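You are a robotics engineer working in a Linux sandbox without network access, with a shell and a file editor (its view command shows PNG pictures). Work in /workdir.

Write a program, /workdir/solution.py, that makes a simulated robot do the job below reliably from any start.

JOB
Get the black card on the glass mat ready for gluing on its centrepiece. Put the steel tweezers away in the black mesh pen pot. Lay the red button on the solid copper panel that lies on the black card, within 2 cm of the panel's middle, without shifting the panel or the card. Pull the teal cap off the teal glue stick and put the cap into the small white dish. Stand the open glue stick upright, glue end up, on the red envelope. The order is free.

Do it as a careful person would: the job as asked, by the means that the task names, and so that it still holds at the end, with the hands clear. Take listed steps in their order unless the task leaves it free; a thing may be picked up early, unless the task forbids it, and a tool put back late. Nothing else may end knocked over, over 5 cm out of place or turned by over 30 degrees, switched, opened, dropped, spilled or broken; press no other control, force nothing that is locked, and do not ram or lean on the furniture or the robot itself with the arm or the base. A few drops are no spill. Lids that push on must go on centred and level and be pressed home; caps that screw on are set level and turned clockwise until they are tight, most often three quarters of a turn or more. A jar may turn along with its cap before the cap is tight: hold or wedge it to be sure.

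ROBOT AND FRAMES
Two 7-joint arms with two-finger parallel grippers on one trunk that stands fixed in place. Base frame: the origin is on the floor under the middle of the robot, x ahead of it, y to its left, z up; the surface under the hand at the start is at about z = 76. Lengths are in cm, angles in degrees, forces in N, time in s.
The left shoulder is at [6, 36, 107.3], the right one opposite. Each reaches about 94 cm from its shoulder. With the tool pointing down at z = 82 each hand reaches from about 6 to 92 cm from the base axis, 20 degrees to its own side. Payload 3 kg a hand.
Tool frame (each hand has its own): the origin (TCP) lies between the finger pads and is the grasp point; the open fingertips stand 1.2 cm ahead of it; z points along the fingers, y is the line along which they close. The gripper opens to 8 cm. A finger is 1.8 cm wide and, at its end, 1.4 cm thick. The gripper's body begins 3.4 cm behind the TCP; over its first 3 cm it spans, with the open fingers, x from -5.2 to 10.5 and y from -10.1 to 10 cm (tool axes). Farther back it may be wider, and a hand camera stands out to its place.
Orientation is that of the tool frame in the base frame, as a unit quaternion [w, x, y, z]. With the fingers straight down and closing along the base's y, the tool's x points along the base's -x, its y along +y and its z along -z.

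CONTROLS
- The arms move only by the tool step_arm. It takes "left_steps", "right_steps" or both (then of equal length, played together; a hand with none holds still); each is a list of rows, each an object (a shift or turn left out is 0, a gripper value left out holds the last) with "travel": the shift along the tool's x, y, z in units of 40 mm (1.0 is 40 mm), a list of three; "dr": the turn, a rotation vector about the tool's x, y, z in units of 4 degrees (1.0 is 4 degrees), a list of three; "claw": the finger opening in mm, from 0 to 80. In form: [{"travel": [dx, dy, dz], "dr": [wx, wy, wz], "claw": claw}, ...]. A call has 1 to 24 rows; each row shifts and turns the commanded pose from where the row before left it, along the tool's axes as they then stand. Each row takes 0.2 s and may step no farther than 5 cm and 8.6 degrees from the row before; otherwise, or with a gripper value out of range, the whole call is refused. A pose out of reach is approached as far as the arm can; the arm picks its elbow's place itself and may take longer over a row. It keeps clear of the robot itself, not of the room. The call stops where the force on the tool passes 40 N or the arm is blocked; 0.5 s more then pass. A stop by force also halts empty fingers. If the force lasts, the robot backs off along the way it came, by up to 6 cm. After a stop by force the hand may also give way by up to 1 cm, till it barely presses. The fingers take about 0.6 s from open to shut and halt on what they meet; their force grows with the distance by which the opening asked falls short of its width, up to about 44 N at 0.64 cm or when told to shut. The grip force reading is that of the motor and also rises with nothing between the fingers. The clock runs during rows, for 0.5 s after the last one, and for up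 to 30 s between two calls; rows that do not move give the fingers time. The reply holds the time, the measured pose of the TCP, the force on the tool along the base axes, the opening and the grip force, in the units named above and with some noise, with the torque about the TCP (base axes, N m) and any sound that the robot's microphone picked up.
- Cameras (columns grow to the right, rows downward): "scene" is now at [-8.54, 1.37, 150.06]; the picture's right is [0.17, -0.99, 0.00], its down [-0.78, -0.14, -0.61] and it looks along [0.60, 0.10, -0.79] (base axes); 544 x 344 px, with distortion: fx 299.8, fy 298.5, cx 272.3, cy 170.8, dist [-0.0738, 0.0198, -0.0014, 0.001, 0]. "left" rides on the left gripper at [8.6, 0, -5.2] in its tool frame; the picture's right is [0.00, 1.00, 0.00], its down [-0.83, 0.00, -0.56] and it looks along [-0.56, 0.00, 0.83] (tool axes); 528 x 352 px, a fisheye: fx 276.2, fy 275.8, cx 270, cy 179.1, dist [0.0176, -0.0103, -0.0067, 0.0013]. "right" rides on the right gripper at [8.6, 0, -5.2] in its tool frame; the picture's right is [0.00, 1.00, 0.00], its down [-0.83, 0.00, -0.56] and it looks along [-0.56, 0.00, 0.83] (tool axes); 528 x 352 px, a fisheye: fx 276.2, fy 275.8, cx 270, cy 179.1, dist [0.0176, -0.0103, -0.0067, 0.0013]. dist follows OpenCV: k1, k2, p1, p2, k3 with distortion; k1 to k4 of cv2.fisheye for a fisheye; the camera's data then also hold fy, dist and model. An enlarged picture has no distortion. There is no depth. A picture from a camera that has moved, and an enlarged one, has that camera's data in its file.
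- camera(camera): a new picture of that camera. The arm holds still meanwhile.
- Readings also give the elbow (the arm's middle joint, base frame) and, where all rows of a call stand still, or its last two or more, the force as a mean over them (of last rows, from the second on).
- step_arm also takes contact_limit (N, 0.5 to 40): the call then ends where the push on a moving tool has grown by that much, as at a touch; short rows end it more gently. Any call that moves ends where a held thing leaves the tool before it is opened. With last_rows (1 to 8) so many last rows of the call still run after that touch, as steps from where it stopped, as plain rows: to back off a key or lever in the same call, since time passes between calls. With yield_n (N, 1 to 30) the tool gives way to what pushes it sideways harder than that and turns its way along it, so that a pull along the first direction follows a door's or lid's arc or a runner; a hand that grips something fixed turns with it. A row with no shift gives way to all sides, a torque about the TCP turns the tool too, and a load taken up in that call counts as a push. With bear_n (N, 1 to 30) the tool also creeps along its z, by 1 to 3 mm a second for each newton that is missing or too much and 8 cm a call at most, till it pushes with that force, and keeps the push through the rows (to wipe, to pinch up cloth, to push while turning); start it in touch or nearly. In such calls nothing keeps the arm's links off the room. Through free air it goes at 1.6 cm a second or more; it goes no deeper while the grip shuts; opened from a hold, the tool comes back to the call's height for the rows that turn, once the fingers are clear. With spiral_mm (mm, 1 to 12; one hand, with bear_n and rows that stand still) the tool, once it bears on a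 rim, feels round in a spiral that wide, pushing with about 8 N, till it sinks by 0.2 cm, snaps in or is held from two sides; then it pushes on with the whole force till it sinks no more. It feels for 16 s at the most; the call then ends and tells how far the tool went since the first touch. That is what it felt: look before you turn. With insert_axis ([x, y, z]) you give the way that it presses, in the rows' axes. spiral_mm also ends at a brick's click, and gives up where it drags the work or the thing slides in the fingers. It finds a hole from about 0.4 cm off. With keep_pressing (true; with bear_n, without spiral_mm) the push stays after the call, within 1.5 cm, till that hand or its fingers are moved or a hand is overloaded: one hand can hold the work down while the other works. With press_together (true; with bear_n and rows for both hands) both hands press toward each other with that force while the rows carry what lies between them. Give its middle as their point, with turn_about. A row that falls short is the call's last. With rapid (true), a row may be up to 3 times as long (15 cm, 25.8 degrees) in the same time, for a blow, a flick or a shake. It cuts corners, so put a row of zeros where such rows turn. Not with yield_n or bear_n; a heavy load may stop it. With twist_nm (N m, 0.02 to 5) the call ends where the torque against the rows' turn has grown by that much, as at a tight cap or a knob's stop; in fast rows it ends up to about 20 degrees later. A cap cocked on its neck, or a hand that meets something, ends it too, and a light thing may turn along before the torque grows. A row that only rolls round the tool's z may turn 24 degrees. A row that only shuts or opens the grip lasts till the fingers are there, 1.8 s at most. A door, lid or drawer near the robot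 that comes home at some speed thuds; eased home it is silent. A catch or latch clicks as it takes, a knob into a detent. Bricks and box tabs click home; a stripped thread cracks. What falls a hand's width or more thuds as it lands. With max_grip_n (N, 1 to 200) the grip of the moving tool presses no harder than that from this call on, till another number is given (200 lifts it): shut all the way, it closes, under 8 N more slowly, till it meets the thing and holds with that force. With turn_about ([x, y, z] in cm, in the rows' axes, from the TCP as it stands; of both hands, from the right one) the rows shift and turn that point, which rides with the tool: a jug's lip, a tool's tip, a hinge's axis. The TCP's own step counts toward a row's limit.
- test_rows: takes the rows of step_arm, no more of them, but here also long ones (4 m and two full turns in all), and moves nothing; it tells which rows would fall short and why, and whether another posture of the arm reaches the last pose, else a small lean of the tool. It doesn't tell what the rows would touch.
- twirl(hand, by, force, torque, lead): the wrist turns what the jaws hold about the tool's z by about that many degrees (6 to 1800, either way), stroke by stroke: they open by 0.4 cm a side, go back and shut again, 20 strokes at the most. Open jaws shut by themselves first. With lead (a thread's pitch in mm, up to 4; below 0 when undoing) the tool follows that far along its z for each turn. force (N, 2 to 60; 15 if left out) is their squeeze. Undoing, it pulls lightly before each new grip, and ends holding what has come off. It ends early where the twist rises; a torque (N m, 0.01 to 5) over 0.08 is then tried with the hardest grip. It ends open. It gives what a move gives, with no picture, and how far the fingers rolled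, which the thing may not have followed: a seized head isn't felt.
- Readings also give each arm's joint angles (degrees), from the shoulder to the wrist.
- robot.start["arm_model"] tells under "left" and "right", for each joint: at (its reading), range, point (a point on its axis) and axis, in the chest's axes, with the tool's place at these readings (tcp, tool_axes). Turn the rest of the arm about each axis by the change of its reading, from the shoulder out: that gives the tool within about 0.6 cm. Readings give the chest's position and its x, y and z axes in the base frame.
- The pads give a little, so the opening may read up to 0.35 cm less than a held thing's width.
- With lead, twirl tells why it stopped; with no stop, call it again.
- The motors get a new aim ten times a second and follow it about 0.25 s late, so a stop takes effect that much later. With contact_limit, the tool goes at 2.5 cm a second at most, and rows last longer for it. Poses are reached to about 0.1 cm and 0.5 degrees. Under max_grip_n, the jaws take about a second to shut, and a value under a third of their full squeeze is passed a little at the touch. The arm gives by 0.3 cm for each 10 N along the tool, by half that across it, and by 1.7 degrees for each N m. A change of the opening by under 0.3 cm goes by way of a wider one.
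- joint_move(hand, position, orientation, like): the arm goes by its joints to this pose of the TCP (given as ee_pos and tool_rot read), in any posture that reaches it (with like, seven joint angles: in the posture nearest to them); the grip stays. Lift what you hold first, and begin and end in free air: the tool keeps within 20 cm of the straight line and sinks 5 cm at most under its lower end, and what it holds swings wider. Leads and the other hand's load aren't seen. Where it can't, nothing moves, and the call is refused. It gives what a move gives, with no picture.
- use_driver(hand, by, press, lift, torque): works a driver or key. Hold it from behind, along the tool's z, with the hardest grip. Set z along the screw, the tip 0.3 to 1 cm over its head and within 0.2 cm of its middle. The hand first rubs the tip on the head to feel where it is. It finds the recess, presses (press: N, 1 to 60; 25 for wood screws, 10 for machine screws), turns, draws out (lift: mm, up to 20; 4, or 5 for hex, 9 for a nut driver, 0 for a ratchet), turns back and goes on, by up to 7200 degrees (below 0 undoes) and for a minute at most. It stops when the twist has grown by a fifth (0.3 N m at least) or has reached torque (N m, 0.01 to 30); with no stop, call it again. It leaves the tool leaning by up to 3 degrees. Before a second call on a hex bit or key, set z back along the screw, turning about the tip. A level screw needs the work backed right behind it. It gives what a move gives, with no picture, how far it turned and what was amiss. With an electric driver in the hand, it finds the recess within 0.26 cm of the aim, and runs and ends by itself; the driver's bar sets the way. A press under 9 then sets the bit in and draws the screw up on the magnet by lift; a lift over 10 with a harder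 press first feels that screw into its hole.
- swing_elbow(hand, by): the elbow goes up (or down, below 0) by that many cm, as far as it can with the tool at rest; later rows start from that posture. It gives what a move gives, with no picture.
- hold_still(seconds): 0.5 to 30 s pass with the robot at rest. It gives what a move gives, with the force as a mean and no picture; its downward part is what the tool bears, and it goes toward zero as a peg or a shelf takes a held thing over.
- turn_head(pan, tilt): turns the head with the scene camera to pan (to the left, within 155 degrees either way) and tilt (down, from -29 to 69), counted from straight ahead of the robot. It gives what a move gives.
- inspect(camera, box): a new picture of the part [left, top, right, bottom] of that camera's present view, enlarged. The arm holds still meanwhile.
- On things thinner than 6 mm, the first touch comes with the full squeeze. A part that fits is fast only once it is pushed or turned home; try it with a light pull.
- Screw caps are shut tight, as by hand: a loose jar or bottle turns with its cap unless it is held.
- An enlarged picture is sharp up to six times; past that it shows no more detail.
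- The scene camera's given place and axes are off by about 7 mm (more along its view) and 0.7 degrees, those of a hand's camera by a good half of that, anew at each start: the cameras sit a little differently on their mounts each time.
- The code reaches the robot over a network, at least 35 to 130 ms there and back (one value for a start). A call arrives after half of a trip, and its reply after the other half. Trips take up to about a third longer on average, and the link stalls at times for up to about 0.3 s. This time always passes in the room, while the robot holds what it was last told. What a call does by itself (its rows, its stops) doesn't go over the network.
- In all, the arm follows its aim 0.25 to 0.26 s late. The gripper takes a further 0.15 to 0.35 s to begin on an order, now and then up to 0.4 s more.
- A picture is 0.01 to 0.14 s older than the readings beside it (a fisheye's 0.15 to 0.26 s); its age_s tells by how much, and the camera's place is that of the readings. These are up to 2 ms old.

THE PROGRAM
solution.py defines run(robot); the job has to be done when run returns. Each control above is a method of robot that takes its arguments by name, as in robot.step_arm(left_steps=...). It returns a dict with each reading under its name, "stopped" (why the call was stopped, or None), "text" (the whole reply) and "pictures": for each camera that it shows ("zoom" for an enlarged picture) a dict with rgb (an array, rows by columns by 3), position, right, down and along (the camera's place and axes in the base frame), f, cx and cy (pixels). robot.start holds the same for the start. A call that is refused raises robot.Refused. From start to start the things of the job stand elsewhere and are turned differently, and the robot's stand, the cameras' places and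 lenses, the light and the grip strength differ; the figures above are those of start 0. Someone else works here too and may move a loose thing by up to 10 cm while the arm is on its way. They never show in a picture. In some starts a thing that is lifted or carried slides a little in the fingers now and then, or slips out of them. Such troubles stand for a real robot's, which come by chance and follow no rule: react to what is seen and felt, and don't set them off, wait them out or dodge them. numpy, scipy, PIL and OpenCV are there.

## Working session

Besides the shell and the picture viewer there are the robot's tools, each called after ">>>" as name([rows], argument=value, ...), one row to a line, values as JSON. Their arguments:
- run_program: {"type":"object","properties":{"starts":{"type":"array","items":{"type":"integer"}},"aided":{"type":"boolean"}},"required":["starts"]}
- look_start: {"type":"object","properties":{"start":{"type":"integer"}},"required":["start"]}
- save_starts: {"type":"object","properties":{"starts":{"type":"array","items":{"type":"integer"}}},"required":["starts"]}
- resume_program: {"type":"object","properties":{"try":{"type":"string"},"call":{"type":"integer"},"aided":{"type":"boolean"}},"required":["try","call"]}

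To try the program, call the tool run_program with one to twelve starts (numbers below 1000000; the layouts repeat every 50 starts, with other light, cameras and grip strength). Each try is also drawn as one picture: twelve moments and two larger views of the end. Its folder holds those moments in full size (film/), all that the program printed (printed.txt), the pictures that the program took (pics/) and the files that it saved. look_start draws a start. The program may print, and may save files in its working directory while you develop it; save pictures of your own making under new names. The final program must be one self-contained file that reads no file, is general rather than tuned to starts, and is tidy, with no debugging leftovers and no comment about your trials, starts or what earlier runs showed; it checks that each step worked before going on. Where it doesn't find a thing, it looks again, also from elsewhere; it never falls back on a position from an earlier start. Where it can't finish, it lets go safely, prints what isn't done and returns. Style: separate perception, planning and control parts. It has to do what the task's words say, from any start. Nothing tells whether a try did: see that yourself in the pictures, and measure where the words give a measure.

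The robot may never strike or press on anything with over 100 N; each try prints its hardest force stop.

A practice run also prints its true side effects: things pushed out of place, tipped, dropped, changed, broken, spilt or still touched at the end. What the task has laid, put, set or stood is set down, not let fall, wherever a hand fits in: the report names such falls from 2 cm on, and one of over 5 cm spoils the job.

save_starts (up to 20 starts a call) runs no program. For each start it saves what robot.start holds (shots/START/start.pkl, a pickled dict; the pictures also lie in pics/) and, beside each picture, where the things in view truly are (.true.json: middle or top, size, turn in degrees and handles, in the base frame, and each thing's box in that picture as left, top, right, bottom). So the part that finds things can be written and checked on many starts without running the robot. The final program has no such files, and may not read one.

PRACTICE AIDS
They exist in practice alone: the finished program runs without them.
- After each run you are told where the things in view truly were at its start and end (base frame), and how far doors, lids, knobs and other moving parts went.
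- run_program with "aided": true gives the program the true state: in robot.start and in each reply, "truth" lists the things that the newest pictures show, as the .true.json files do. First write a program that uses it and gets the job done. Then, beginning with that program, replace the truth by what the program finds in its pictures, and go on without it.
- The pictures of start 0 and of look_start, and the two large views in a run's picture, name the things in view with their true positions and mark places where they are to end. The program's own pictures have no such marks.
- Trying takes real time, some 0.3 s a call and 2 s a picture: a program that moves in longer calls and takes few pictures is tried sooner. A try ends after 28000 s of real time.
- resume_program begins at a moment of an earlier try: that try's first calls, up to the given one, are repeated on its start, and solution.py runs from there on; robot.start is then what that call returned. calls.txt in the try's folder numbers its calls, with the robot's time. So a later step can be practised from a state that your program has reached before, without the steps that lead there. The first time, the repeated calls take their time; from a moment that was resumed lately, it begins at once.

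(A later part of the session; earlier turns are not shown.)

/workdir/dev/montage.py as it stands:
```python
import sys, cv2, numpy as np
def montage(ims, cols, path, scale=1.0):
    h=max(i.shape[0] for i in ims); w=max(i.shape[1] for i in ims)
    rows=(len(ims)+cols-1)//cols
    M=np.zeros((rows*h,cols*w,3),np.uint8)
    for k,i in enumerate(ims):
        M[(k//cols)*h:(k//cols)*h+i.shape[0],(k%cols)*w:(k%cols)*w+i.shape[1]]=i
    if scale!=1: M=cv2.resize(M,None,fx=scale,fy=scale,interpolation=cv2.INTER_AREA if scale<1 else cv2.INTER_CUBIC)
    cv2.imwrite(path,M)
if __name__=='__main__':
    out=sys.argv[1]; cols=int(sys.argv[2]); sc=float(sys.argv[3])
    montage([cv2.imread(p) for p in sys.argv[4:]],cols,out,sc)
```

View /workdir/view/a.png

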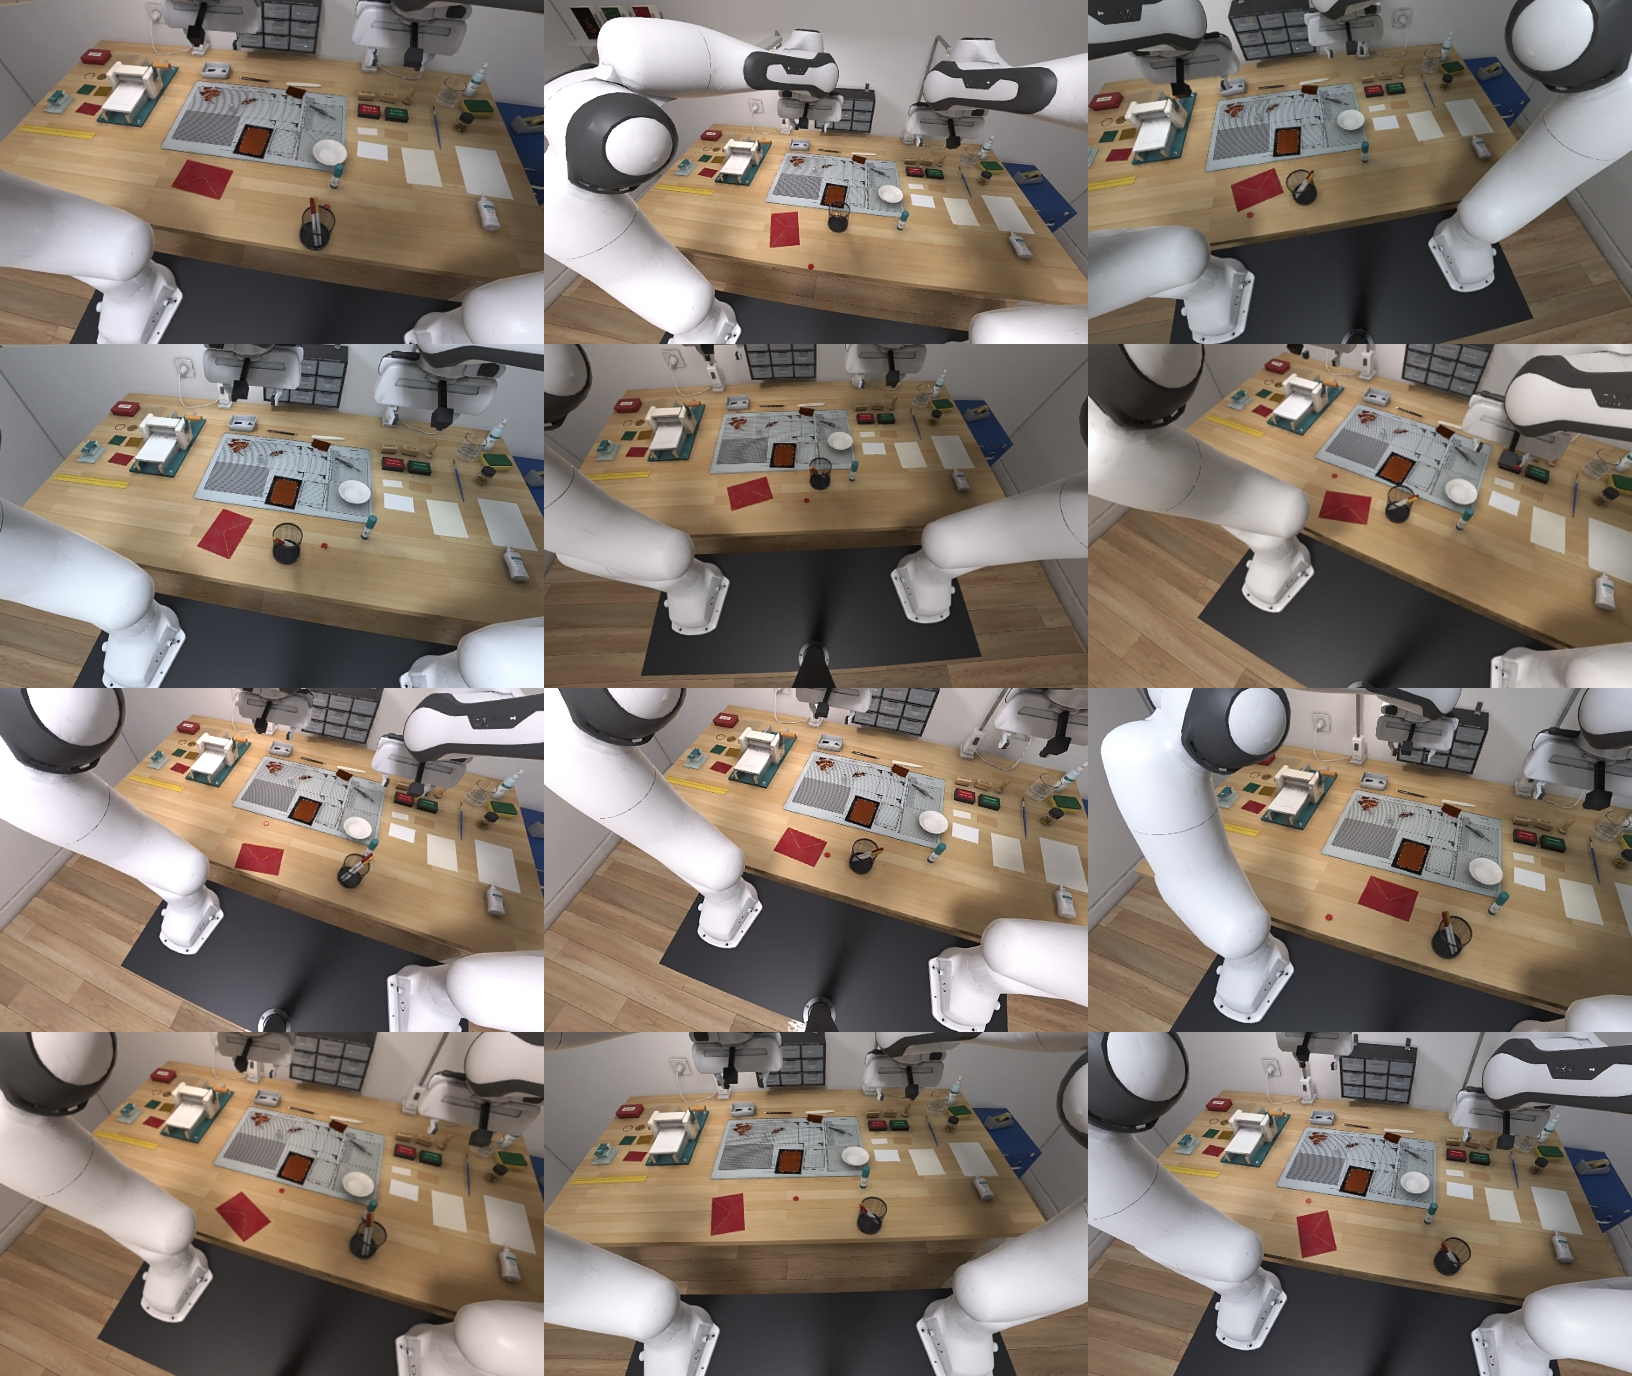

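```bash
cd /workdir; python3 - <<'E'
import json,pickle
for s in range(30):
    T={}
    for c in ['scene','left','right']:
        for t in json.load(open(f'/workdir/shots/{s}/pics/000_{c}.true.json'))['things']: T[t['name']]=t
    d=pickle.load(open(f'/workdir/shots/{s}/start.pkl','rb'))
    p=d['pictures']
    print(s,d['left_ee_pos'],d['right_ee_pos'],d['left_tool_rot'],d['right_tool_rot'],d['chest position'],d['head pan, tilt'],p['scene']['position'],p['scene']['f'],p['scene']['rgb'].shape,p['left']['f'],p['left']['rgb'].shape, p['left']['model'])
print()
for s in range(20,30):
    T={}
    for c in ['scene','left','right']:
        for t in json.load(open(f'/workdir/shots/{s}/pics/000_{c}.true.json'))['things']: T[t['name']]=t
    def f(n):
        t=T.get(n); 
        return '-' if t is None else '%5.1f %5.1f %4.1f y%4d'%(*t['centre'],t['yaw'])
    print(s,'tw',f('steel craft tweezers'),'|pot',f('pen pot'),'|but',f('button'),'|pan',f('copper spacer panel'),'|glue',f('glue stick'),'|dish',f('small dish'),'|env',f('red envelope'), len(T))
names={}
for s in range(30):
    for c in ['scene','left','right']:
        for t in json.load(open(f'/workdir/shots/{s}/pics/000_{c}.true.json'))['things']: names.setdefault(t['name'],set()).add(tuple(t['size']))
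for k,v in names.items(): print(k,v)
E
```

```text
0 [49.85, 24.31, 116.55] [49.68, -14.3, 116.18] [0.0, 0.0, 1.0, 0.0] [0.0, 0.0, 1.0, 0.0] [0.01, 0.01, 107.31] [9.9, 52.3] [ -8.54   1.37 150.06] 299.8 (344, 544, 3) 276.2 (352, 528, 3) fisheye
1 [57.82, 13.92, 114.44] [53.8, -25.13, 114.63] [0.0, 0.0, 1.0, 0.0] [0.0, 0.0, 1.0, 0.0] [-0.01, -0.0, 107.3] [9.9, 40.9] [ -7.47   1.56 151.76] 225.6 (344, 544, 3) 276.2 (352, 528, 3) fisheye
2 [44.57, 26.46, 111.95] [55.85, -10.12, 109.6] [0.0, 0.0, 1.0, 0.0] [0.0, 0.0, 1.0, 0.0] [-0.0, -0.0, 107.3] [-10.0, 58.7] [ -9.27  -1.26 149.22] 243.9 (344, 544, 3) 276.2 (352, 528, 3) fisheye
3 [49.31, 16.32, 116.45] [45.0, -18.13, 117.64] [0.0, 0.0, 1.0, 0.0] [0.0, 0.0, 1.0, 0.0] [-0.01, -0.0, 107.31] [10.2, 52.2] [ -8.54   1.41 150.07] 283.6 (344, 544, 3) 276.2 (352, 528, 3) fisheye
4 [63.0, 23.52, 114.93] [50.83, -21.01, 112.58] [0.0, 0.0, 1.0, 0.0] [0.0, 0.0, 1.0, 0.0] [0.01, -0.0, 107.3] [-3.7, 61.1] [ -9.48  -0.44 148.92] 225.8 (344, 544, 3) 276.2 (352, 528, 3) fisheye
5 [47.62, 43.41, 114.15] [40.58, -6.28, 107.88] [0.0, 0.0, 1.0, 0.0] [0.0, 0.0, 1.0, 0.0] [-0.02, -0.0, 107.29] [26.8, 58.9] [ -9.96   3.25 149.18] 256.7 (344, 544, 3) 276.2 (352, 528, 3) fisheye
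6 [52.78, 26.23, 111.18] [46.91, -12.33, 107.68] [0.0, 0.0, 1.0, 0.0] [0.0, 0.0, 1.0, 0.0] [-0.0, -0.01, 107.3] [21.3, 58.8] [ -9.66   2.62 149.2 ] 230.8 (344, 544, 3) 276.2 (352, 528, 3) fisheye
7 [55.54, 19.67, 110.51] [50.94, -28.5, 115.36] [0.0, 0.0, 1.0, 0.0] [0.0, 0.0, 1.0, 0.0] [-0.01, -0.0, 107.3] [18.1, 61.1] [ -9.81   2.16 148.92] 239.7 (344, 544, 3) 276.2 (352, 528, 3) fisheye
8 [62.19, 11.25, 109.0] [43.16, -22.16, 116.78] [0.0, 0.0, 1.0, 0.0] [0.0, 0.0, 1.0, 0.0] [0.01, -0.01, 107.32] [18.6, 51.4] [ -8.74   2.58 150.19] 273.9 (344, 544, 3) 276.2 (352, 528, 3) fisheye
9 [54.75, 28.9, 111.09] [43.4, -21.69, 112.58] [0.0, 0.0, 1.0, 0.0] [0.0, 0.0, 1.0, 0.0] [-0.01, -0.0, 107.29] [18.2, 56.8] [ -9.3    2.33 149.46] 257.5 (344, 544, 3) 276.2 (352, 528, 3) fisheye
10 [54.56, 17.02, 117.28] [58.96, -23.75, 110.37] [0.0, 0.0, 1.0, 0.0] [0.0, 0.0, 1.0, 0.0] [0.01, -0.0, 107.3] [-1.4, 52.8] [ -8.47  -0.2  149.99] 264.6 (344, 544, 3) 276.2 (352, 528, 3) fisheye
11 [59.58, 26.68, 117.23] [44.16, -20.09, 110.15] [0.0, 0.0, 1.0, 0.0] [0.0, 0.0, 1.0, 0.0] [0.0, -0.0, 107.32] [10.4, 54.1] [ -8.74   1.4  149.81] 246.1 (344, 544, 3) 276.2 (352, 528, 3) fisheye
12 [59.97, 24.29, 108.49] [47.76, -20.28, 108.6] [0.0, 0.0, 1.0, 0.0] [0.0, 0.0, 1.0, 0.0] [-0.0, -0.01, 107.29] [14.0, 59.1] [ -9.42   1.74 149.16] 306.1 (344, 544, 3) 276.2 (352, 528, 3) fisheye
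13 [55.08, 25.98, 112.95] [45.16, -17.7, 110.79] [0.0, 0.0, 1.0, 0.0] [0.0, 0.0, 1.0, 0.0] [-0.0, 0.0, 107.29] [12.0, 57.1] [ -9.14   1.55 149.41] 298.2 (344, 544, 3) 276.2 (352, 528, 3) fisheye
14 [61.11, 22.45, 109.17] [52.78, -19.15, 112.71] [0.0, 0.0, 1.0, 0.0] [0.0, 0.0, 1.0, 0.0] [-0.0, 0.01, 107.3] [-11.9, 40.7] [ -7.53  -1.88 151.79] 238.6 (344, 544, 3) 276.2 (352, 528, 3) fisheye
15 [53.3, 20.14, 111.13] [46.63, -24.01, 116.48] [0.0, 0.0, 1.0, 0.0] [0.0, 0.0, 1.0, 0.0] [-0.01, -0.01, 107.31] [4.4, 55.8] [ -8.83   0.58 149.59] 305.1 (344, 544, 3) 276.2 (352, 528, 3) fisheye
16 [49.41, 17.73, 106.91] [46.78, -12.91, 113.38] [0.0, 0.0, 1.0, 0.0] [0.0, 0.0, 1.0, 0.0] [0.01, 0.0, 107.31] [-7.4, 50.4] [ -8.29  -1.05 150.33] 276.1 (344, 544, 3) 276.2 (352, 528, 3) fisheye
17 [51.81, 19.21, 115.22] [50.55, -26.65, 117.23] [0.0, 0.0, 1.0, 0.0] [0.0, 0.0, 1.0, 0.0] [-0.01, -0.0, 107.32] [26.6, 61.3] [-10.23   3.1  148.89] 229.9 (344, 544, 3) 276.2 (352, 528, 3) fisheye
18 [65.18, 23.59, 110.79] [45.37, -17.2, 107.94] [0.0, 0.0, 1.0, 0.0] [0.0, 0.0, 1.0, 0.0] [-0.0, -0.01, 107.3] [8.3, 49.7] [ -8.22   1.19 150.43] 269.5 (344, 544, 3) 276.2 (352, 528, 3) fisheye
19 [61.71, 23.82, 111.08] [44.9, -18.39, 109.72] [0.0, 0.0, 1.0, 0.0] [0.0, 0.0, 1.0, 0.0] [0.0, -0.01, 107.29] [2.7, 47.4] [ -7.93   0.39 150.77] 269.3 (344, 544, 3) 276.2 (352, 528, 3) fisheye
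20 [53.09, 27.4, 114.59] [45.59, -16.61, 117.9] [0.0, 0.0, 1.0, 0.0] [0.0, 0.0, 1.0, 0.0] [0.01, 0.0, 107.3] [20.9, 51.1] [ -8.83   2.9  150.22] 272.4 (344, 544, 3) 276.2 (352, 528, 3) fisheye
21 [53.73, 27.87, 113.73] [44.95, -18.26, 115.29] [0.0, 0.0, 1.0, 0.0] [0.0, 0.0, 1.0, 0.0] [-0.02, -0.0, 107.3] [15.6, 57.4] [ -9.27   1.99 149.38] 243.4 (344, 544, 3) 276.2 (352, 528, 3) fisheye
22 [52.13, 30.41, 116.78] [46.61, -13.52, 110.88] [0.0, 0.0, 1.0, 0.0] [0.0, 0.0, 1.0, 0.0] [0.0, 0.01, 107.29] [8.2, 59.6] [ -9.35   1.01 149.09] 297.5 (344, 544, 3) 276.2 (352, 528, 3) fisheye
23 [51.52, 29.61, 112.24] [46.32, -14.46, 116.31] [0.0, 0.0, 1.0, 0.0] [0.0, 0.0, 1.0, 0.0] [-0.01, -0.01, 107.3] [24.0, 51.9] [ -9.07   3.26 150.12] 286.1 (344, 544, 3) 276.2 (352, 528, 3) fisheye
24 [58.47, 34.2, 109.43] [45.67, -16.43, 107.9] [0.0, 0.0, 1.0, 0.0] [0.0, 0.0, 1.0, 0.0] [-0.01, 0.01, 107.29] [-8.3, 62.6] [ -9.73  -0.97 148.73] 247.3 (344, 544, 3) 276.2 (352, 528, 3) fisheye
25 [50.63, 20.43, 108.1] [44.49, -19.37, 111.54] [0.0, 0.0, 1.0, 0.0] [0.0, 0.0, 1.0, 0.0] [-0.01, -0.02, 107.31] [-12.5, 49.6] [ -8.23  -1.82 150.33] 222.9 (344, 544, 3) 276.2 (352, 528, 3) fisheye
26 [57.37, 25.63, 115.44] [44.67, -18.94, 109.56] [0.0, 0.0, 1.0, 0.0] [0.0, 0.0, 1.0, 0.0] [-0.02, -0.01, 107.3] [-0.4, 44.5] [-7.6500e+00 -6.0000e-02  1.5119e+02] 288.9 (344, 544, 3) 276.2 (352, 528, 3) fisheye
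27 [63.52, 11.28, 109.37] [42.89, -22.69, 109.25] [0.0, 0.0, 1.0, 0.0] [0.0, 0.0, 1.0, 0.0] [0.01, -0.0, 107.3] [8.6, 61.1] [ -9.54   1.04 148.92] 267.0 (344, 544, 3) 276.2 (352, 528, 3) fisheye
28 [58.49, 21.03, 107.6] [45.75, -16.17, 114.47] [0.0, 0.0, 1.0, 0.0] [0.0, 0.0, 1.0, 0.0] [-0.01, -0.02, 107.31] [-14.7, 59.2] [ -9.46  -1.82 149.15] 250.7 (344, 544, 3) 276.2 (352, 528, 3) fisheye
29 [50.55, 19.29, 109.54] [44.0, -20.47, 110.95] [0.0, 0.0, 1.0, 0.0] [0.0, 0.0, 1.0, 0.0] [0.02, -0.01, 107.31] [19.1, 58.2] [ -9.51   2.39 149.27] 265.1 (344, 544, 3) 276.2 (352, 528, 3) fisheye

20 tw  71.6  -2.2 76.8 y-122 |pot  24.7 -12.4 80.9 y -22 |but  37.2  33.9 76.2 y  91 |pan  53.7  19.5 76.6 y -93 |glue  40.0  -8.0 80.3 y -90 |dish  57.3  -4.7 77.7 y-171 |env  23.6  17.0 76.0 y  91 16
21 tw  71.6 -12.2 76.8 y-122 |pot  38.8  12.5 80.9 y  73 |but  40.5  29.5 76.2 y-174 |pan  53.7   9.5 76.6 y -93 |glue  40.0 -18.0 80.3 y -90 |dish  51.3 -14.8 77.7 y  71 |env  27.2  -2.8 76.0 y-151 15
22 tw  71.6  -2.1 76.8 y-122 |pot  36.7 -18.5 80.9 y 128 |but  36.1  25.2 76.2 y 179 |pan  53.7  19.5 76.6 y -93 |glue  40.0  -8.0 80.3 y -90 |dish  52.5  -3.0 77.7 y -90 |env  25.2  28.0 76.0 y 157 16
23 tw  71.6  -7.1 76.8 y-122 |pot  27.9  -4.8 80.9 y 159 |but  39.6  30.6 76.2 y  84 |pan  53.7  14.5 76.6 y -93 |glue  40.0 -13.0 80.3 y -90 |dish  57.4  -9.3 77.7 y 163 |env  28.1  18.7 76.0 y -89 16
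24 tw  71.6  -2.2 76.8 y-122 |pot  40.6 -17.3 80.9 y-129 |but  29.7  18.6 76.2 y -51 |pan  53.7  19.5 76.6 y -93 |glue  40.0  -8.0 80.3 y -90 |dish  57.3  -5.0 77.7 y  96 |env  35.6  30.5 76.0 y-116 16
25 tw  71.6 -17.1 76.8 y-122 |pot  35.8   1.4 80.9 y-136 |but  19.7  15.0 76.2 y -63 |pan  53.7   4.5 76.6 y -93 |glue  40.0 -23.0 80.3 y -90 |dish  52.2 -19.0 77.7 y-108 |env  29.5  26.4 76.0 y 149 16
26 tw  76.6  -7.2 76.8 y-122 |pot  31.9 -20.1 80.9 y  56 |but  36.3  12.0 76.2 y-126 |pan  58.7  14.5 76.6 y -93 |glue  45.0 -13.0 80.3 y -90 |dish  59.8  -8.8 77.7 y-175 |env  39.8  33.3 76.0 y-103 16
27 tw  71.6 -17.1 76.8 y-122 |pot  27.3  -7.9 80.9 y -62 |but  35.9  -0.6 76.2 y 173 |pan  53.7   4.5 76.6 y -93 |glue  40.0 -23.0 80.3 y -90 |dish  50.4 -18.7 77.7 y 169 |env  27.9  21.1 76.0 y  82 16
28 tw  71.6  -2.2 76.8 y-122 |pot  31.2 -16.2 80.9 y  13 |but  39.5  18.7 76.2 y 157 |pan  53.7  19.5 76.6 y -93 |glue  40.0  -8.0 80.3 y -90 |dish  55.3  -3.2 77.7 y-170 |env  31.3   4.3 76.0 y 177 16
29 tw  71.6  -7.1 76.8 y-122 |pot  34.2   3.1 80.9 y -74 |but  24.6  -1.6 76.2 y -26 |pan  53.7  14.5 76.6 y -93 |glue  40.0 -13.0 80.3 y -90 |dish  50.8 -10.5 77.7 y -61 |env  24.8  22.9 76.0 y  55 16Traceback (most recent call last):
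  File "<stdin>", line 21, in <module>
KeyError: 'size'
```

```bash
cd /workdir; cat > dev/base.py <<'E'
import numpy as np, cv2, pickle, math
from scipy.spatial.transform import Rotation as Rot
def quat_to_R(q): return Rot.from_quat([q[1],q[2],q[3],q[0]]).as_matrix()
def R_to_quat(R):
    x,y,z,w=Rot.from_matrix(R).as_quat(); return [float(w),float(x),float(y),float(z)]
DOWN=np.array([[-1.,0,0],[0,1,0],[0,0,-1]])
def Rz(d): return Rot.from_euler('z',d,degrees=True).as_matrix()
def Ry(d): return Rot.from_euler('y',d,degrees=True).as_matrix()
def Rx(d): return Rot.from_euler('x',d,degrees=True).as_matrix()
class Bot:
    def __init__(s,robot):
        s.r=robot; s.last=robot.start; s.n=0
    def upd(s,rep):
        if 'left_ee_pos' in rep: s.last=rep
        return rep
    def pose(s,h): return np.array(s.last[h+'_ee_pos'],float),quat_to_R(s.last[h+'_tool_rot'])
    def rows(s,h,p,R,claw=None,step=4.5,turn=8.0):
        p0,R0=s.pose(h); p=np.array(p,float)
        rv=Rot.from_matrix(R0.T@R).as_rotvec(degrees=True)
        n=max(1,int(math.ceil(max(np.linalg.norm(p-p0)/step,np.linalg.norm(rv)/turn))))
        out=[]; Rc=R0
        for i in range(n):
            row={'travel':[float(v) for v in Rc.T@(p-p0)/n/4.0],'dr':[float(v) for v in rv/n/4.0]}
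            if claw is not None: row['claw']=claw
            out.append(row); Rc=Rc@Rot.from_rotvec(rv/n,degrees=True).as_matrix()
        return out
    def move(s,h,p,R,claw=None,step=4.5,turn=8.0,**kw):
        rows=s.rows(h,p,R,claw,step,turn)
        for i in range(0,len(rows),24):
            rep=s.upd(s.r.step_arm(**{h+'_steps':rows[i:i+24]},**kw))
            if rep['stopped']: print('STOP',rep['stopped']); break
        q,Q=s.pose(h)
        print(h,'at',q,'err',np.round(q-p,2),round(float(np.degrees(Rot.from_matrix(Q.T@R).magnitude())),2),'F',rep[h+'_contact_force'],'gap',rep[h+'_finger_gap'],'J',rep[h+'_joint angles'],'t',rep['time_s'],list(rep['pictures']))
        return rep
    def claw(s,h,mm,**kw):
        rep=s.upd(s.r.step_arm(**{h+'_steps':[{'claw':mm}]},**kw))
        print(h,'claw',mm,'gap',rep[h+'_finger_gap'],'grip',rep[h+'_gripper_force'],'F',rep[h+'_contact_force'],rep['stopped'],'t',rep['time_s'])
        return rep
    def truth(s,rep=None):
        t=(rep or s.last).get('truth')
        if isinstance(t,dict): t=t['things']
        return {x['name']:x for x in t}
E
cat > dev/e1.py <<'E'
def run(robot):
    b=Bot(robot)
    print(robot.start['truth'])
    T=b.truth(robot.start)
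    for n in ['steel craft tweezers','pen pot','button','glue stick','small dish','copper spacer panel','red envelope']:
        print(n,T[n])
    rep=robot.inspect(camera='scene',box=[220,90,380,260]); print(rep['text']); print({k:v for k,v in rep['pictures']['zoom'].items() if k!='rgb'},rep['pictures']['zoom']['rgb'].shape, rep.keys())
    rep=robot.camera(camera='scene'); print(rep['text'])
    for n,h in [('steel craft tweezers','right'),('glue stick','right'),('pen pot','right'),('button','right'),('small dish','right')]:
        c=np.array(T[n]['centre'])
        rep=b.move(h,[c[0]-3,c[1],97],DOWN); print(rep['text'])
        rep=robot.camera(camera=h)
        rep=robot.inspect(camera=h,box=[170,60,370,220]); print({k:v for k,v in rep['pictures']['zoom'].items() if k!='rgb'},rep['pictures']['zoom']['rgb'].shape)
E
cat dev/base.py dev/e1.py > solution.py
```

```text
(no output)
```

>>> run_program(starts=[0], aided=true)

```text
start 0: the program ran to its end; ended at 13 s after 17 calls; force stops 0; side effects: none; picture: runs/003_start0/film.png
truly, at the start (base frame, cm): steel craft tweezers middle [76.6, -2.2, 76.8], turned -122.0 degrees; pen pot middle [27.4, -3.6, 80.9], turned 25.0 degrees; button middle [37.0, -6.4, 76.2], turned -4.0 degrees; copper spacer panel middle [58.7, 19.5, 76.6], turned -93.0 degrees; glue stick middle [45.0, -8.0, 80.3], turned -90.0 degrees; small dish middle [55.9, -5.7, 77.7], turned -97.0 degrees; red envelope middle [40.7, 32.1, 76.0], turned 83.0 degrees; glue stick cap middle [45.0, -8.0, 84.1], turned -90.0 degrees; yellow gel pen cap middle [30.8, -2.6, 86.8], turned 25.0 degrees; red gel pen cap middle [30.4, -1.6, 86.7], turned 26.0 degrees; black card panel middle [58.7, 19.7, 76.5], turned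 -94.0 degrees; white background panel middle [61.5, -20.0, 76.0], turned -92.0 degrees; yellow gel pen middle [28.3, -3.8, 82.3], turned 25.0 degrees; red gel pen middle [27.8, -2.8, 82.3], turned 26.0 degrees; copper art deco frame middle [59.6, 9.6, 76.5], turned -95.0 degrees; glass craft mat middle [69.1, 19.7, 76.2], turned -90.0 degrees
truly, at the end (base frame, cm): steel craft tweezers middle [76.6, -2.2, 76.8], turned -122.0 degrees; pen pot middle [27.4, -3.6, 80.9], turned 25.0 degrees; button middle [37.0, -6.4, 76.2], turned -4.0 degrees; copper spacer panel middle [58.7, 19.5, 76.6], turned -93.0 degrees; glue stick middle [45.0, -8.0, 80.3], turned -90.0 degrees; small dish middle [55.9, -5.7, 77.7], turned -97.0 degrees; red envelope middle [40.7, 32.1, 76.0], turned 83.0 degrees; glue stick cap middle [45.0, -8.0, 84.1], turned -90.0 degrees; yellow gel pen cap middle [30.8, -2.6, 86.8], turned 25.0 degrees; red gel pen cap middle [30.4, -1.6, 86.7], turned 26.0 degrees; copper art deco frame middle [59.6, 9.6, 76.5], turned -95.0 degrees; white background panel middle [61.5, -20.0, 76.0], turned -92.0 degrees; yellow gel pen middle [28.3, -3.8, 82.3], turned 25.0 degrees; red gel pen middle [27.8, -2.8, 82.3], turned 26.0 degrees; cream greeting label middle [70.5, -18.5, 76.0], turned -87.0 degrees; tweezer leg middle [76.8, -1.8, 77.1], turned to -0.0 degrees (shut 0.0, open 4.0)
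truly, parts that move: tweezer leg turns from 0 (shut) to 4 (open) degrees: -0 at the start, -0 to -0 on the way, -0 at the end
: array([ 5.617e-01, -6.000e-04, -8.274e-01]), 'f': 654.3, 'cx': 263.8, 'cy': 370.3, 'age_s': 0.222} (528, 528, 3)
right at [33.95 -6.54 97.15] err [-0.05 -0.14  0.15] 0.0 F [0.0, 0.2, -0.2] gap 8.0 J [28.6, -16.6, 18.4, 152.1, 7.4, 43.9, 41.0] t 10.4 []
time_s: 10.4
left_ee_pos: [49.85, 24.32, 116.55]
left_tool_rot: [0.0, 0.0, 1.0, 0.0]
left_contact_force: [-0.5, -0.3, -1.2]
left_moment: [0.0, 0.01, 0.01]
left_finger_gap: 8.02
left_gripper_force: 0.0
left_joint angles: [6.0, -19.4, 7.8, 125.1, 2.7, 74.1, 12.6]
left_elbow: [3.16, 35.24, 139.89]
right_ee_pos: [33.95, -6.54, 97.15]
right_tool_rot: [0.0, 0.0, 1.0, 0.0]
right_contact_force: [0.0, 0.2, -0.2]
right_moment: [0.04, -0.03, -0.03]
right_finger_gap: 8.0
right_gripper_force: 0.0
right_joint angles: [28.6, -16.6, 18.4, 152.1, 7.4, 43.9, 41.0]
right_elbow: [3.46, -34.36, 139.67]
right joints allow a turn about the tool's z of: [110.0, -260.0]
chest position: [0.01, 0.01, 107.31]
chest axes: [[1.0, 0.0, 0.0], [0.0, 1.0, 0.0], [0.0, 0.0, 1.0]]
head pan, tilt: [9.9, 52.3]
{'position': array([ 25.31,  -6.53, 102.33]), 'right': array([-2.0e-04,  1.0e+00, -1.2e-03]), 'down': array([8.280e-01, 8.000e-04, 5.609e-01]), 'along': array([ 5.609e-01, -8.000e-04, -8.280e-01]), 'f': 654.3, 'cx': 263.8, 'cy': 370.3, 'age_s': 0.242} (528, 528, 3)
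right at [52.87 -5.65 97.11] err [-0.03  0.05  0.11] 0.23 F [-0.8, 0.2, 0.6] gap 8.0 J [20.4, 9.0, 12.7, 122.9, -2.5, 48.4, 34.7] t 12.3 []
time_s: 12.3
left_ee_pos: [49.82, 24.31, 116.57]
left_tool_rot: [0.0, 0.0, 1.0, 0.0]
left_contact_force: [0.0, 0.2, 0.7]
left_moment: [-0.04, 0.01, -0.01]
left_finger_gap: 8.02
left_gripper_force: 0.1
left_joint angles: [6.0, -19.4, 7.8, 125.1, 2.7, 74.1, 12.6]
left_elbow: [3.16, 35.24, 139.89]
right_ee_pos: [52.87, -5.65, 97.11]
right_tool_rot: [-0.002, 0.0, 1.0, 0.0]
right_contact_force: [-0.8, 0.2, 0.6]
right_moment: [-0.02, -0.03, 0.02]
right_finger_gap: 8.0
right_gripper_force: 0.1
right_joint angles: [20.4, 9.0, 12.7, 122.9, -2.5, 48.4, 34.7]
right_elbow: [17.21, -29.91, 137.35]
right joints allow a turn about the tool's z of: [80.0, -280.0]
chest position: [-0.01, 0.01, 107.31]
chest axes: [[1.0, 0.0, 0.0002], [0.0, 1.0, 0.0], [-0.0002, 0.0, 1.0]]
head pan, tilt: [9.9, 52.3]
{'position': array([ 44.26,  -5.64, 102.27]), 'right': array([-0.e+00,  1.e+00, -9.e-04]), 'down': array([8.281e-01, 6.000e-04, 5.607e-01]), 'along': array([ 5.607e-01, -7.000e-04, -8.281e-01]), 'f': 654.3, 'cx': 263.8, 'cy': 370.3, 'age_s': 0.246} (528, 528, 3)
```

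```bash
cd /workdir; ls runs/003_start0 runs/003_start0/*/; cat runs/003_start0/calls.txt; head -c 5000 runs/003_start0/printed.txt | tail -c 2500; grep "^right at" runs/003_start0/printed.txt
```

```text
runs/003_start0:
calls.txt
film
film.png
pics
printed.txt
solution.py

runs/003_start0/film/:
00_0s.png
01_0s.png
02_0s.png
03_0s.png
04_0s.png
05_6s.png
06_6s.png
07_12s.png
08_12s.png
09_12s.png
10_13s.png
11_13s.png

runs/003_start0/pics/:
000_left.json
000_left.png
000_right.json
000_right.png
000_scene.json
000_scene.png
001_zoom.json
001_zoom.png
002_scene.json
002_scene.png
004_right.json
004_right.png
005_zoom.json
005_zoom.png
008_right.json
008_right.png
009_zoom.json
009_zoom.png
011_right.json
011_right.png
012_zoom.json
012_zoom.png
014_right.json
014_right.png
015_zoom.json
015_zoom.png
018_right.json
018_right.png
019_zoom.json
019_zoom.png
1 0.1 s inspect
2 0.3 s camera
3 2.7 s step_arm
4 2.9 s camera
5 3.0 s inspect
6 6.1 s step_arm
7 6.2 s camera
8 6.4 s inspect
9 8.0 s step_arm
10 8.2 s camera
11 8.3 s inspect
12 10.4 s step_arm
13 10.5 s camera
14 10.7 s inspect
15 12.3 s step_arm
16 12.5 s camera
17 12.6 s inspect
 {'name': 'button', 'centre': [37.0, -6.4, 76.2], 'size': [2.2, 2.1, 0.4], 'yaw': -4.0, 'tilt': 0, 'foot_top_z': [76.0, 76.4]}
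glue stick {'name': 'glue stick', 'centre': [45.0, -8.0, 80.3], 'size': [2.5, 2.5, 8.7], 'yaw': -90.0, 'tilt': 0, 'foot_top_z': [76.0, 84.7]}
small dish {'name': 'small dish', 'centre': [55.9, -5.7, 77.7], 'size': [11.0, 11.0, 2.4], 'yaw': -97.0, 'tilt': 0, 'foot_top_z': [76.5, 78.9]}
copper spacer panel {'name': 'copper spacer panel', 'centre': [58.7, 19.5, 76.6], 'size': [7.8, 11.7, 0.0], 'yaw': -93.0, 'tilt': 0, 'foot_top_z': [76.5, 76.6]}
red envelope {'name': 'red envelope', 'centre': [40.7, 32.1, 76.0], 'size': [16.2, 11.4, 0.0], 'yaw': 83.0, 'tilt': 0, 'foot_top_z': [76.0, 76.0]}
1.99 times; it has an f, cx and cy of its own
{'position': array([ -8.54,   1.37, 150.06]), 'right': array([ 0.1712, -0.9852,  0.    ]), 'down': array([-0.7797, -0.1355, -0.6113]), 'along': array([ 0.6022,  0.1046, -0.7914]), 'f': 598.0, 'cx': 215.5, 'cy': 163.7, 'age_s': 0.037} (346, 544, 3) dict_keys(['stopped', 'text', '1.99 times; it has an f, cx and cy of its own', 'truth', 'pictures'])
taken
right at [73.44 -2.2  97.08] err [-0.16  0.    0.08] 0.11 F [0.6, 0.7, -0.4] gap 8.0 J [21.6, 44.3, 7.6, 67.5, -5.7, 68.6, 29.2] t 2.7 []
time_s: 2.7
left_ee_pos: [49.86, 24.33, 116.55]
left_tool_rot: [0.0, 0.0, 1.0, 0.0]
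left_contact_force: [-0.2, 0.1, -0.1]
left_moment: [0.0, -0.01, -0.01]
left_finger_gap: 8.02
left_gripper_force: 0.1
left_joint angles: [6.0, -19.4, 7.8, 125.1, 2.7, 74.1, 12.6]
left_elbow: [3.16, 35.24, 139.89]
right_ee_pos: [73.44, -2.2, 97.08]
right_tool_rot: [-0.001, 0.0, 1.0, 0.0]
right_contact_force: [0.6, 0.7, -0.4]
right_moment: [-0.05, 0.01, -0.01]
right_finger_gap: 8.0
right_gripper_force: 0.0
right_joint angles: [21.6, 44.3, 7.6, 67.5, -5.7, 68.6, 29.2]
right_elbow: [31.49, -24.89, 124.02]
right joints allow a turn about the tool's z of: [100.0, -250.0]
chest position: [0.02, 0.02, 107.31]
chest axes: [[1.0, 0.0001, -0.0001], [-0.0001, 1.0, 0.0], [0.0001, 0.0, 1.0]]
head pan, tilt: [9.9, 52.3]
{'position': array([ 64.76,  -2.21, 102.35]), 'right': array([ 1.0e-04,  1.0e+00, -1.2e-03]), 'down': array([8.277e-01, 5.000e-04, 5.611e-01]), 'along': array([ 0.5611, -0.001 , -0.8277]), 'f': 654.3, 'cx': 263.8, 'cy': 370.3, 'age_s': 0.236} (528, 528, 3)
right at [42.28 -7.89 96.81] err [ 0.28  0.11 -0.19] 0.0 F [0.1, 0.3, 0.7] gap 8.0 J [24.1, -6.6, 13.7, 142.8, 2.3, 43.6, 36.1] t 6.1 []
time_s: 6.1
left_ee_pos: [49.84, 24.31, 116.56]
right at [73.44 -2.2  97.08] err [-0.16  0.    0.08] 0.11 F [0.6, 0.7, -0.4] gap 8.0 J [21.6, 44.3, 7.6, 67.5, -5.7, 68.6, 29.2] t 2.7 []
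right at [42.28 -7.89 96.81] err [ 0.28  0.11 -0.19] 0.0 F [0.1, 0.3, 0.7] gap 8.0 J [24.1, -6.6, 13.7, 142.8, 2.3, 43.6, 36.1] t 6.1 []
right at [24.4  -3.48 96.8 ] err [ 0.    0.12 -0.2 ] 0.26 F [-0.2, -0.3, 0.3] gap 8.0 J [36.8, -23.4, 25.3, 157.7, 13.7, 44.4, 50.5] t 8.0 []
right at [33.95 -6.54 97.15] err [-0.05 -0.14  0.15] 0.0 F [0.0, 0.2, -0.2] gap 8.0 J [28.6, -16.6, 18.4, 152.1, 7.4, 43.9, 41.0] t 10.4 []
right at [52.87 -5.65 97.11] err [-0.03  0.05  0.11] 0.23 F [-0.8, 0.2, 0.6] gap 8.0 J [20.4, 9.0, 12.7, 122.9, -2.5, 48.4, 34.7] t 12.3 []
```

View /workdir/runs/003_start0/film.png

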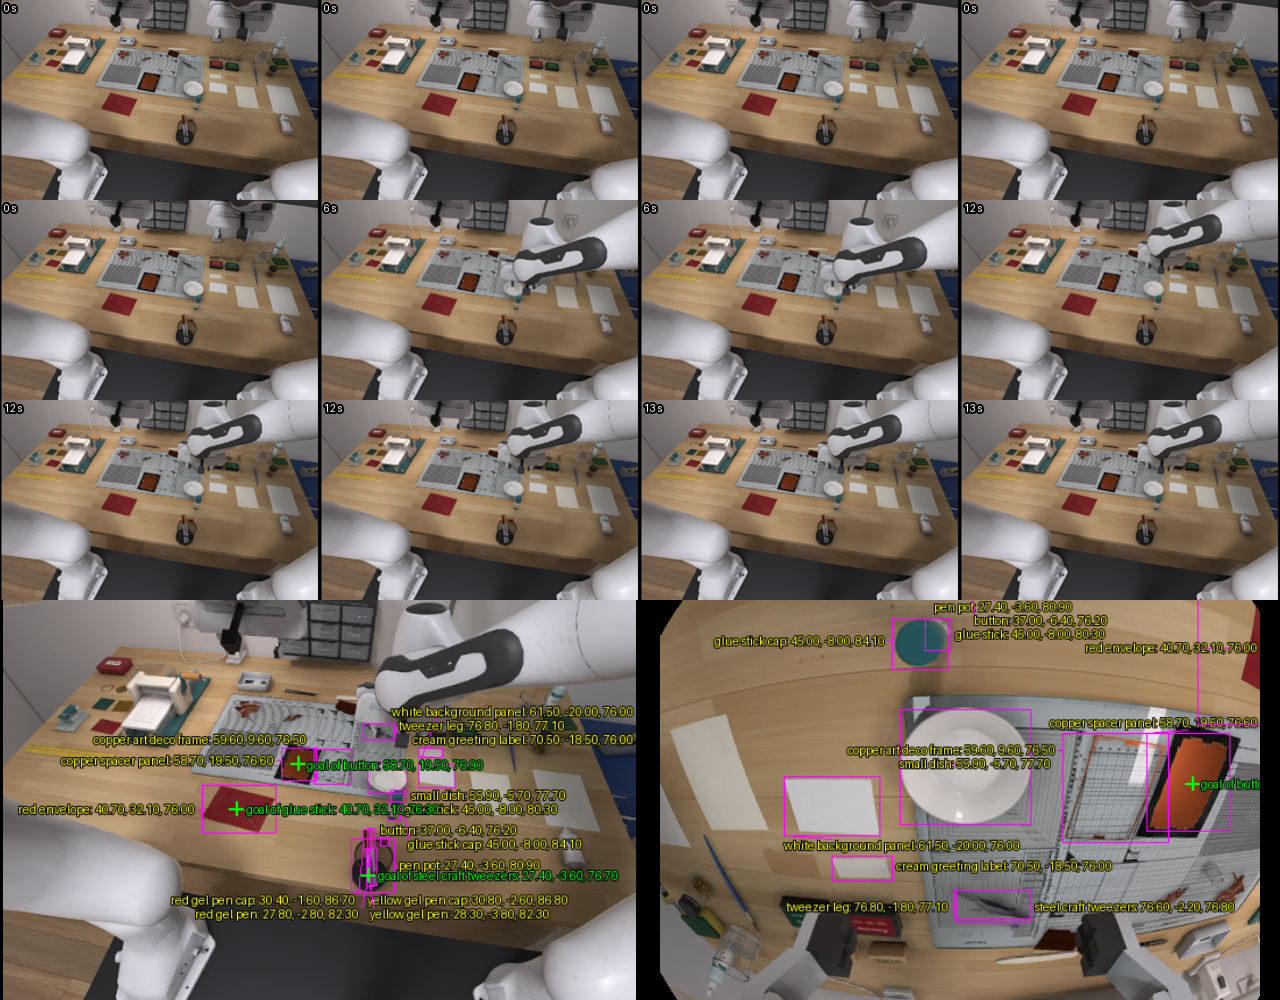

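```bash
cd /workdir/runs/003_start0/pics; python3 /workdir/dev/montage.py /workdir/view/a.png 3 1 004_right.png 008_right.png 011_right.png 005_zoom.png 009_zoom.png 012_zoom.png 014_right.png 015_zoom.png 001_zoom.png
```

```text
(no output)
```

View /workdir/view/a.png

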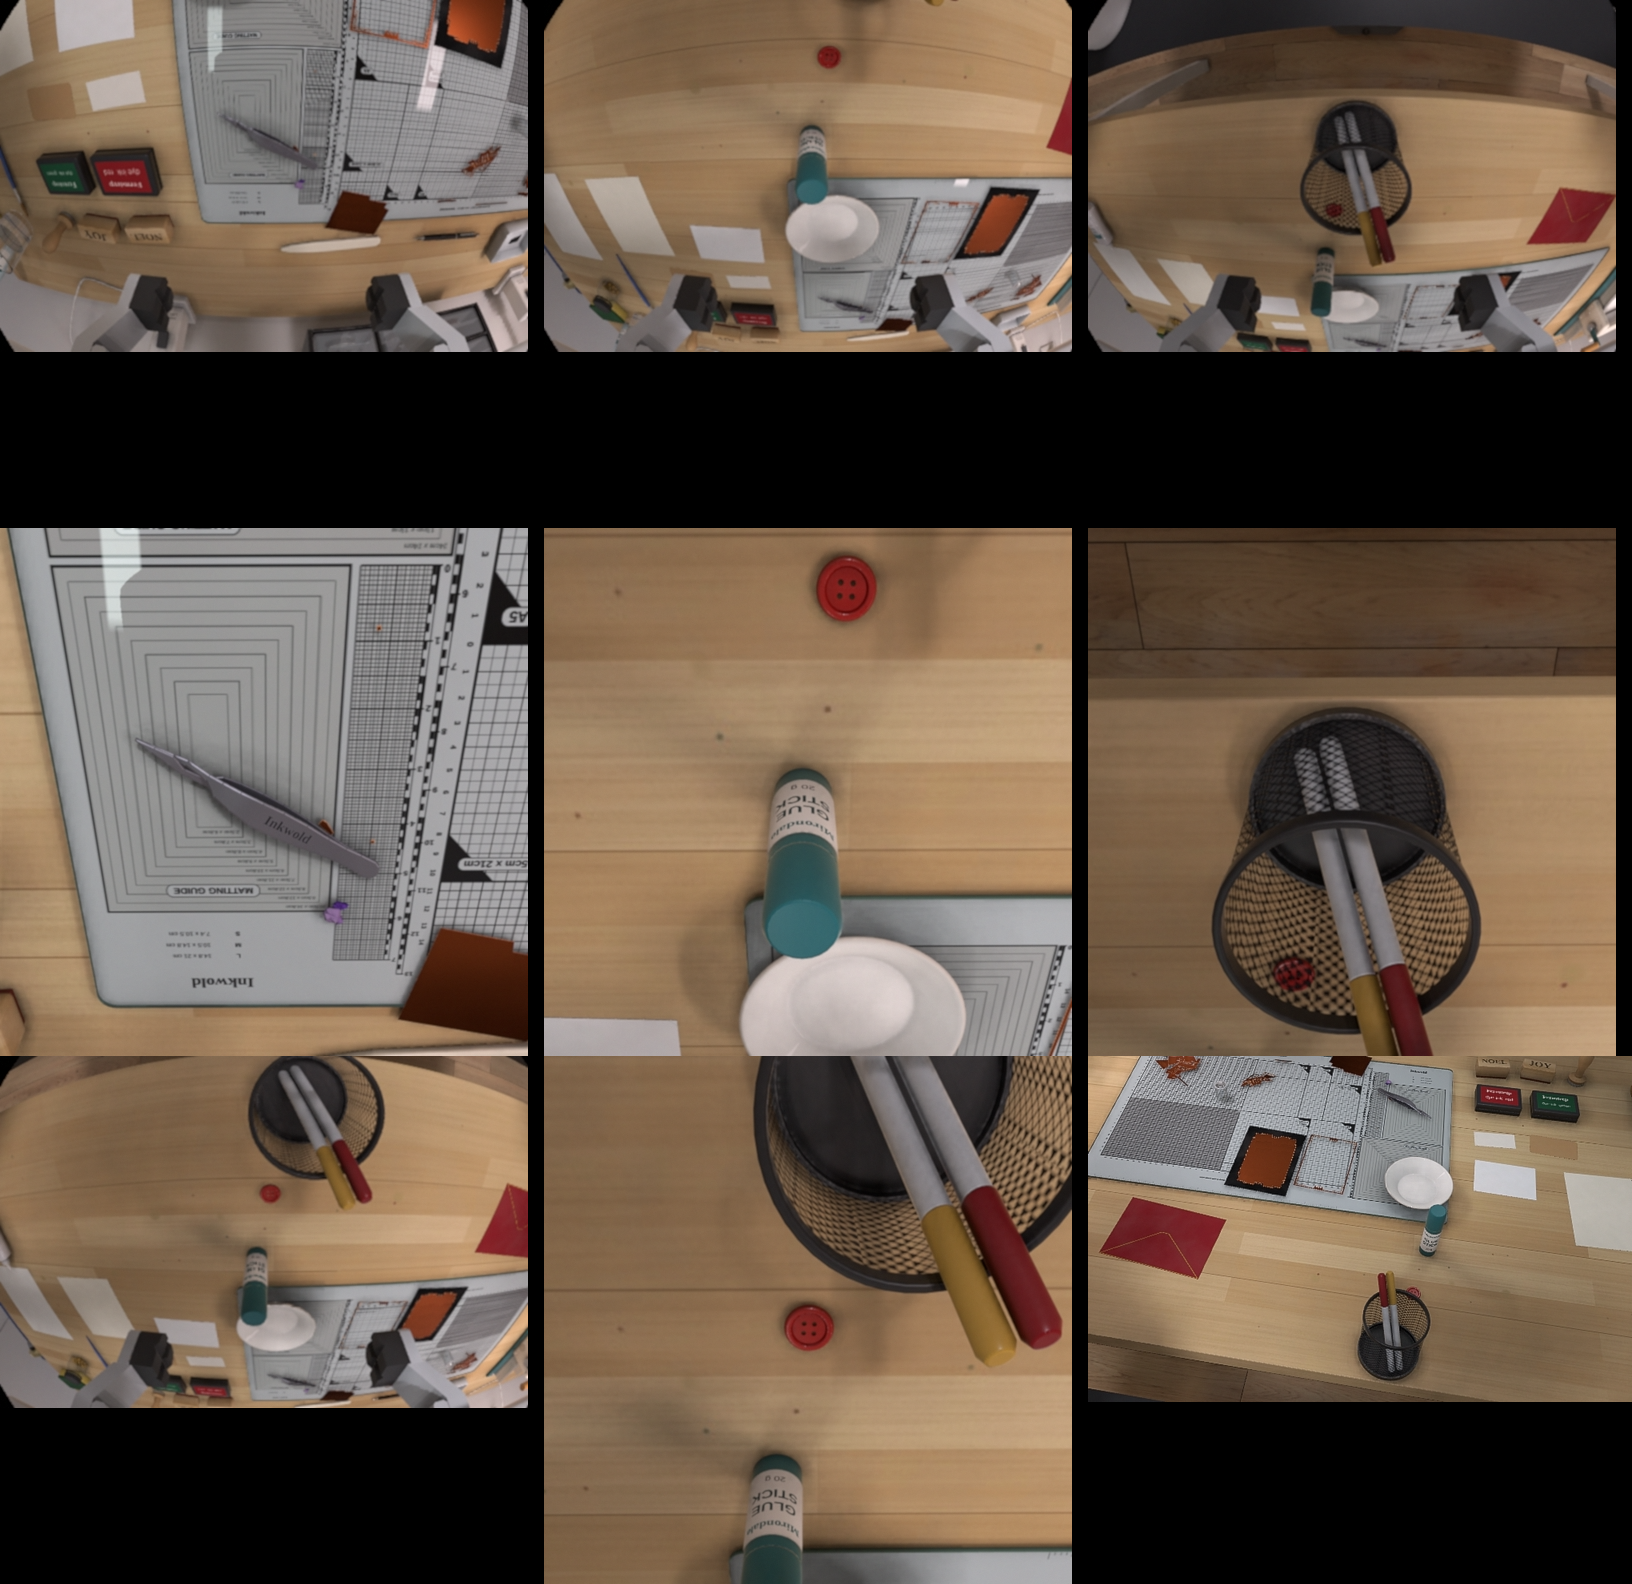

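```bash
cd /workdir; cat > dev/e2.py <<'E'
def run(robot):
    b=Bot(robot)
    print(robot.test_rows(right_steps=[{'travel':[0,0,2.0]},{'travel':[-20,0,0]}]))
    b.move('left',[40,45,116],DOWN)
    def shot(name,h='right'):
        rep=robot.camera(camera='scene'); pic=rep['pictures']['scene']
        p,R=b.pose(h); c=p+R@np.array([2,0,-8.])
        d=c-pic['position']; u=pic['cx']+pic['f']*d@pic['right']/(d@pic['along']); v=pic['cy']+pic['f']*d@pic['down']/(d@pic['along'])
        w=pic['f']*14/(d@pic['along'])
        box=[int(max(0,u-w)),int(max(0,v-w)),int(min(543,u+w)),int(min(343,v+w))]
        z=robot.inspect(camera='scene',box=box)['pictures']['zoom']
        pickle.dump((z,p,R),open(name+'.pkl','wb'))
    robot.turn_head(pan=0,tilt=30)
    b.move('right',[55,0,118],DOWN,claw=30)
    b.move('right',[55,0,118],Rz(90)@Ry(0)@DOWN)
    shot('g0')
    b.move('right',[55,0,118],Ry(-27)@Rz(90)@DOWN)
    shot('g1')
    b.move('right',[55,0,118],Ry(-27)@DOWN)
    shot('g2')
    b.move('right',[55,0,118],Ry(-27)@Rz(-90)@DOWN)
    shot('g3')
    b.move('right',[55,0,118],DOWN)
    b.move('right',[50,0,110],Rx(75)@Rz(90)@DOWN)
    shot('g4')
    print(b.last['text'])
E
cat dev/base.py dev/e2.py > solution.py
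```

```text
(no output)
```

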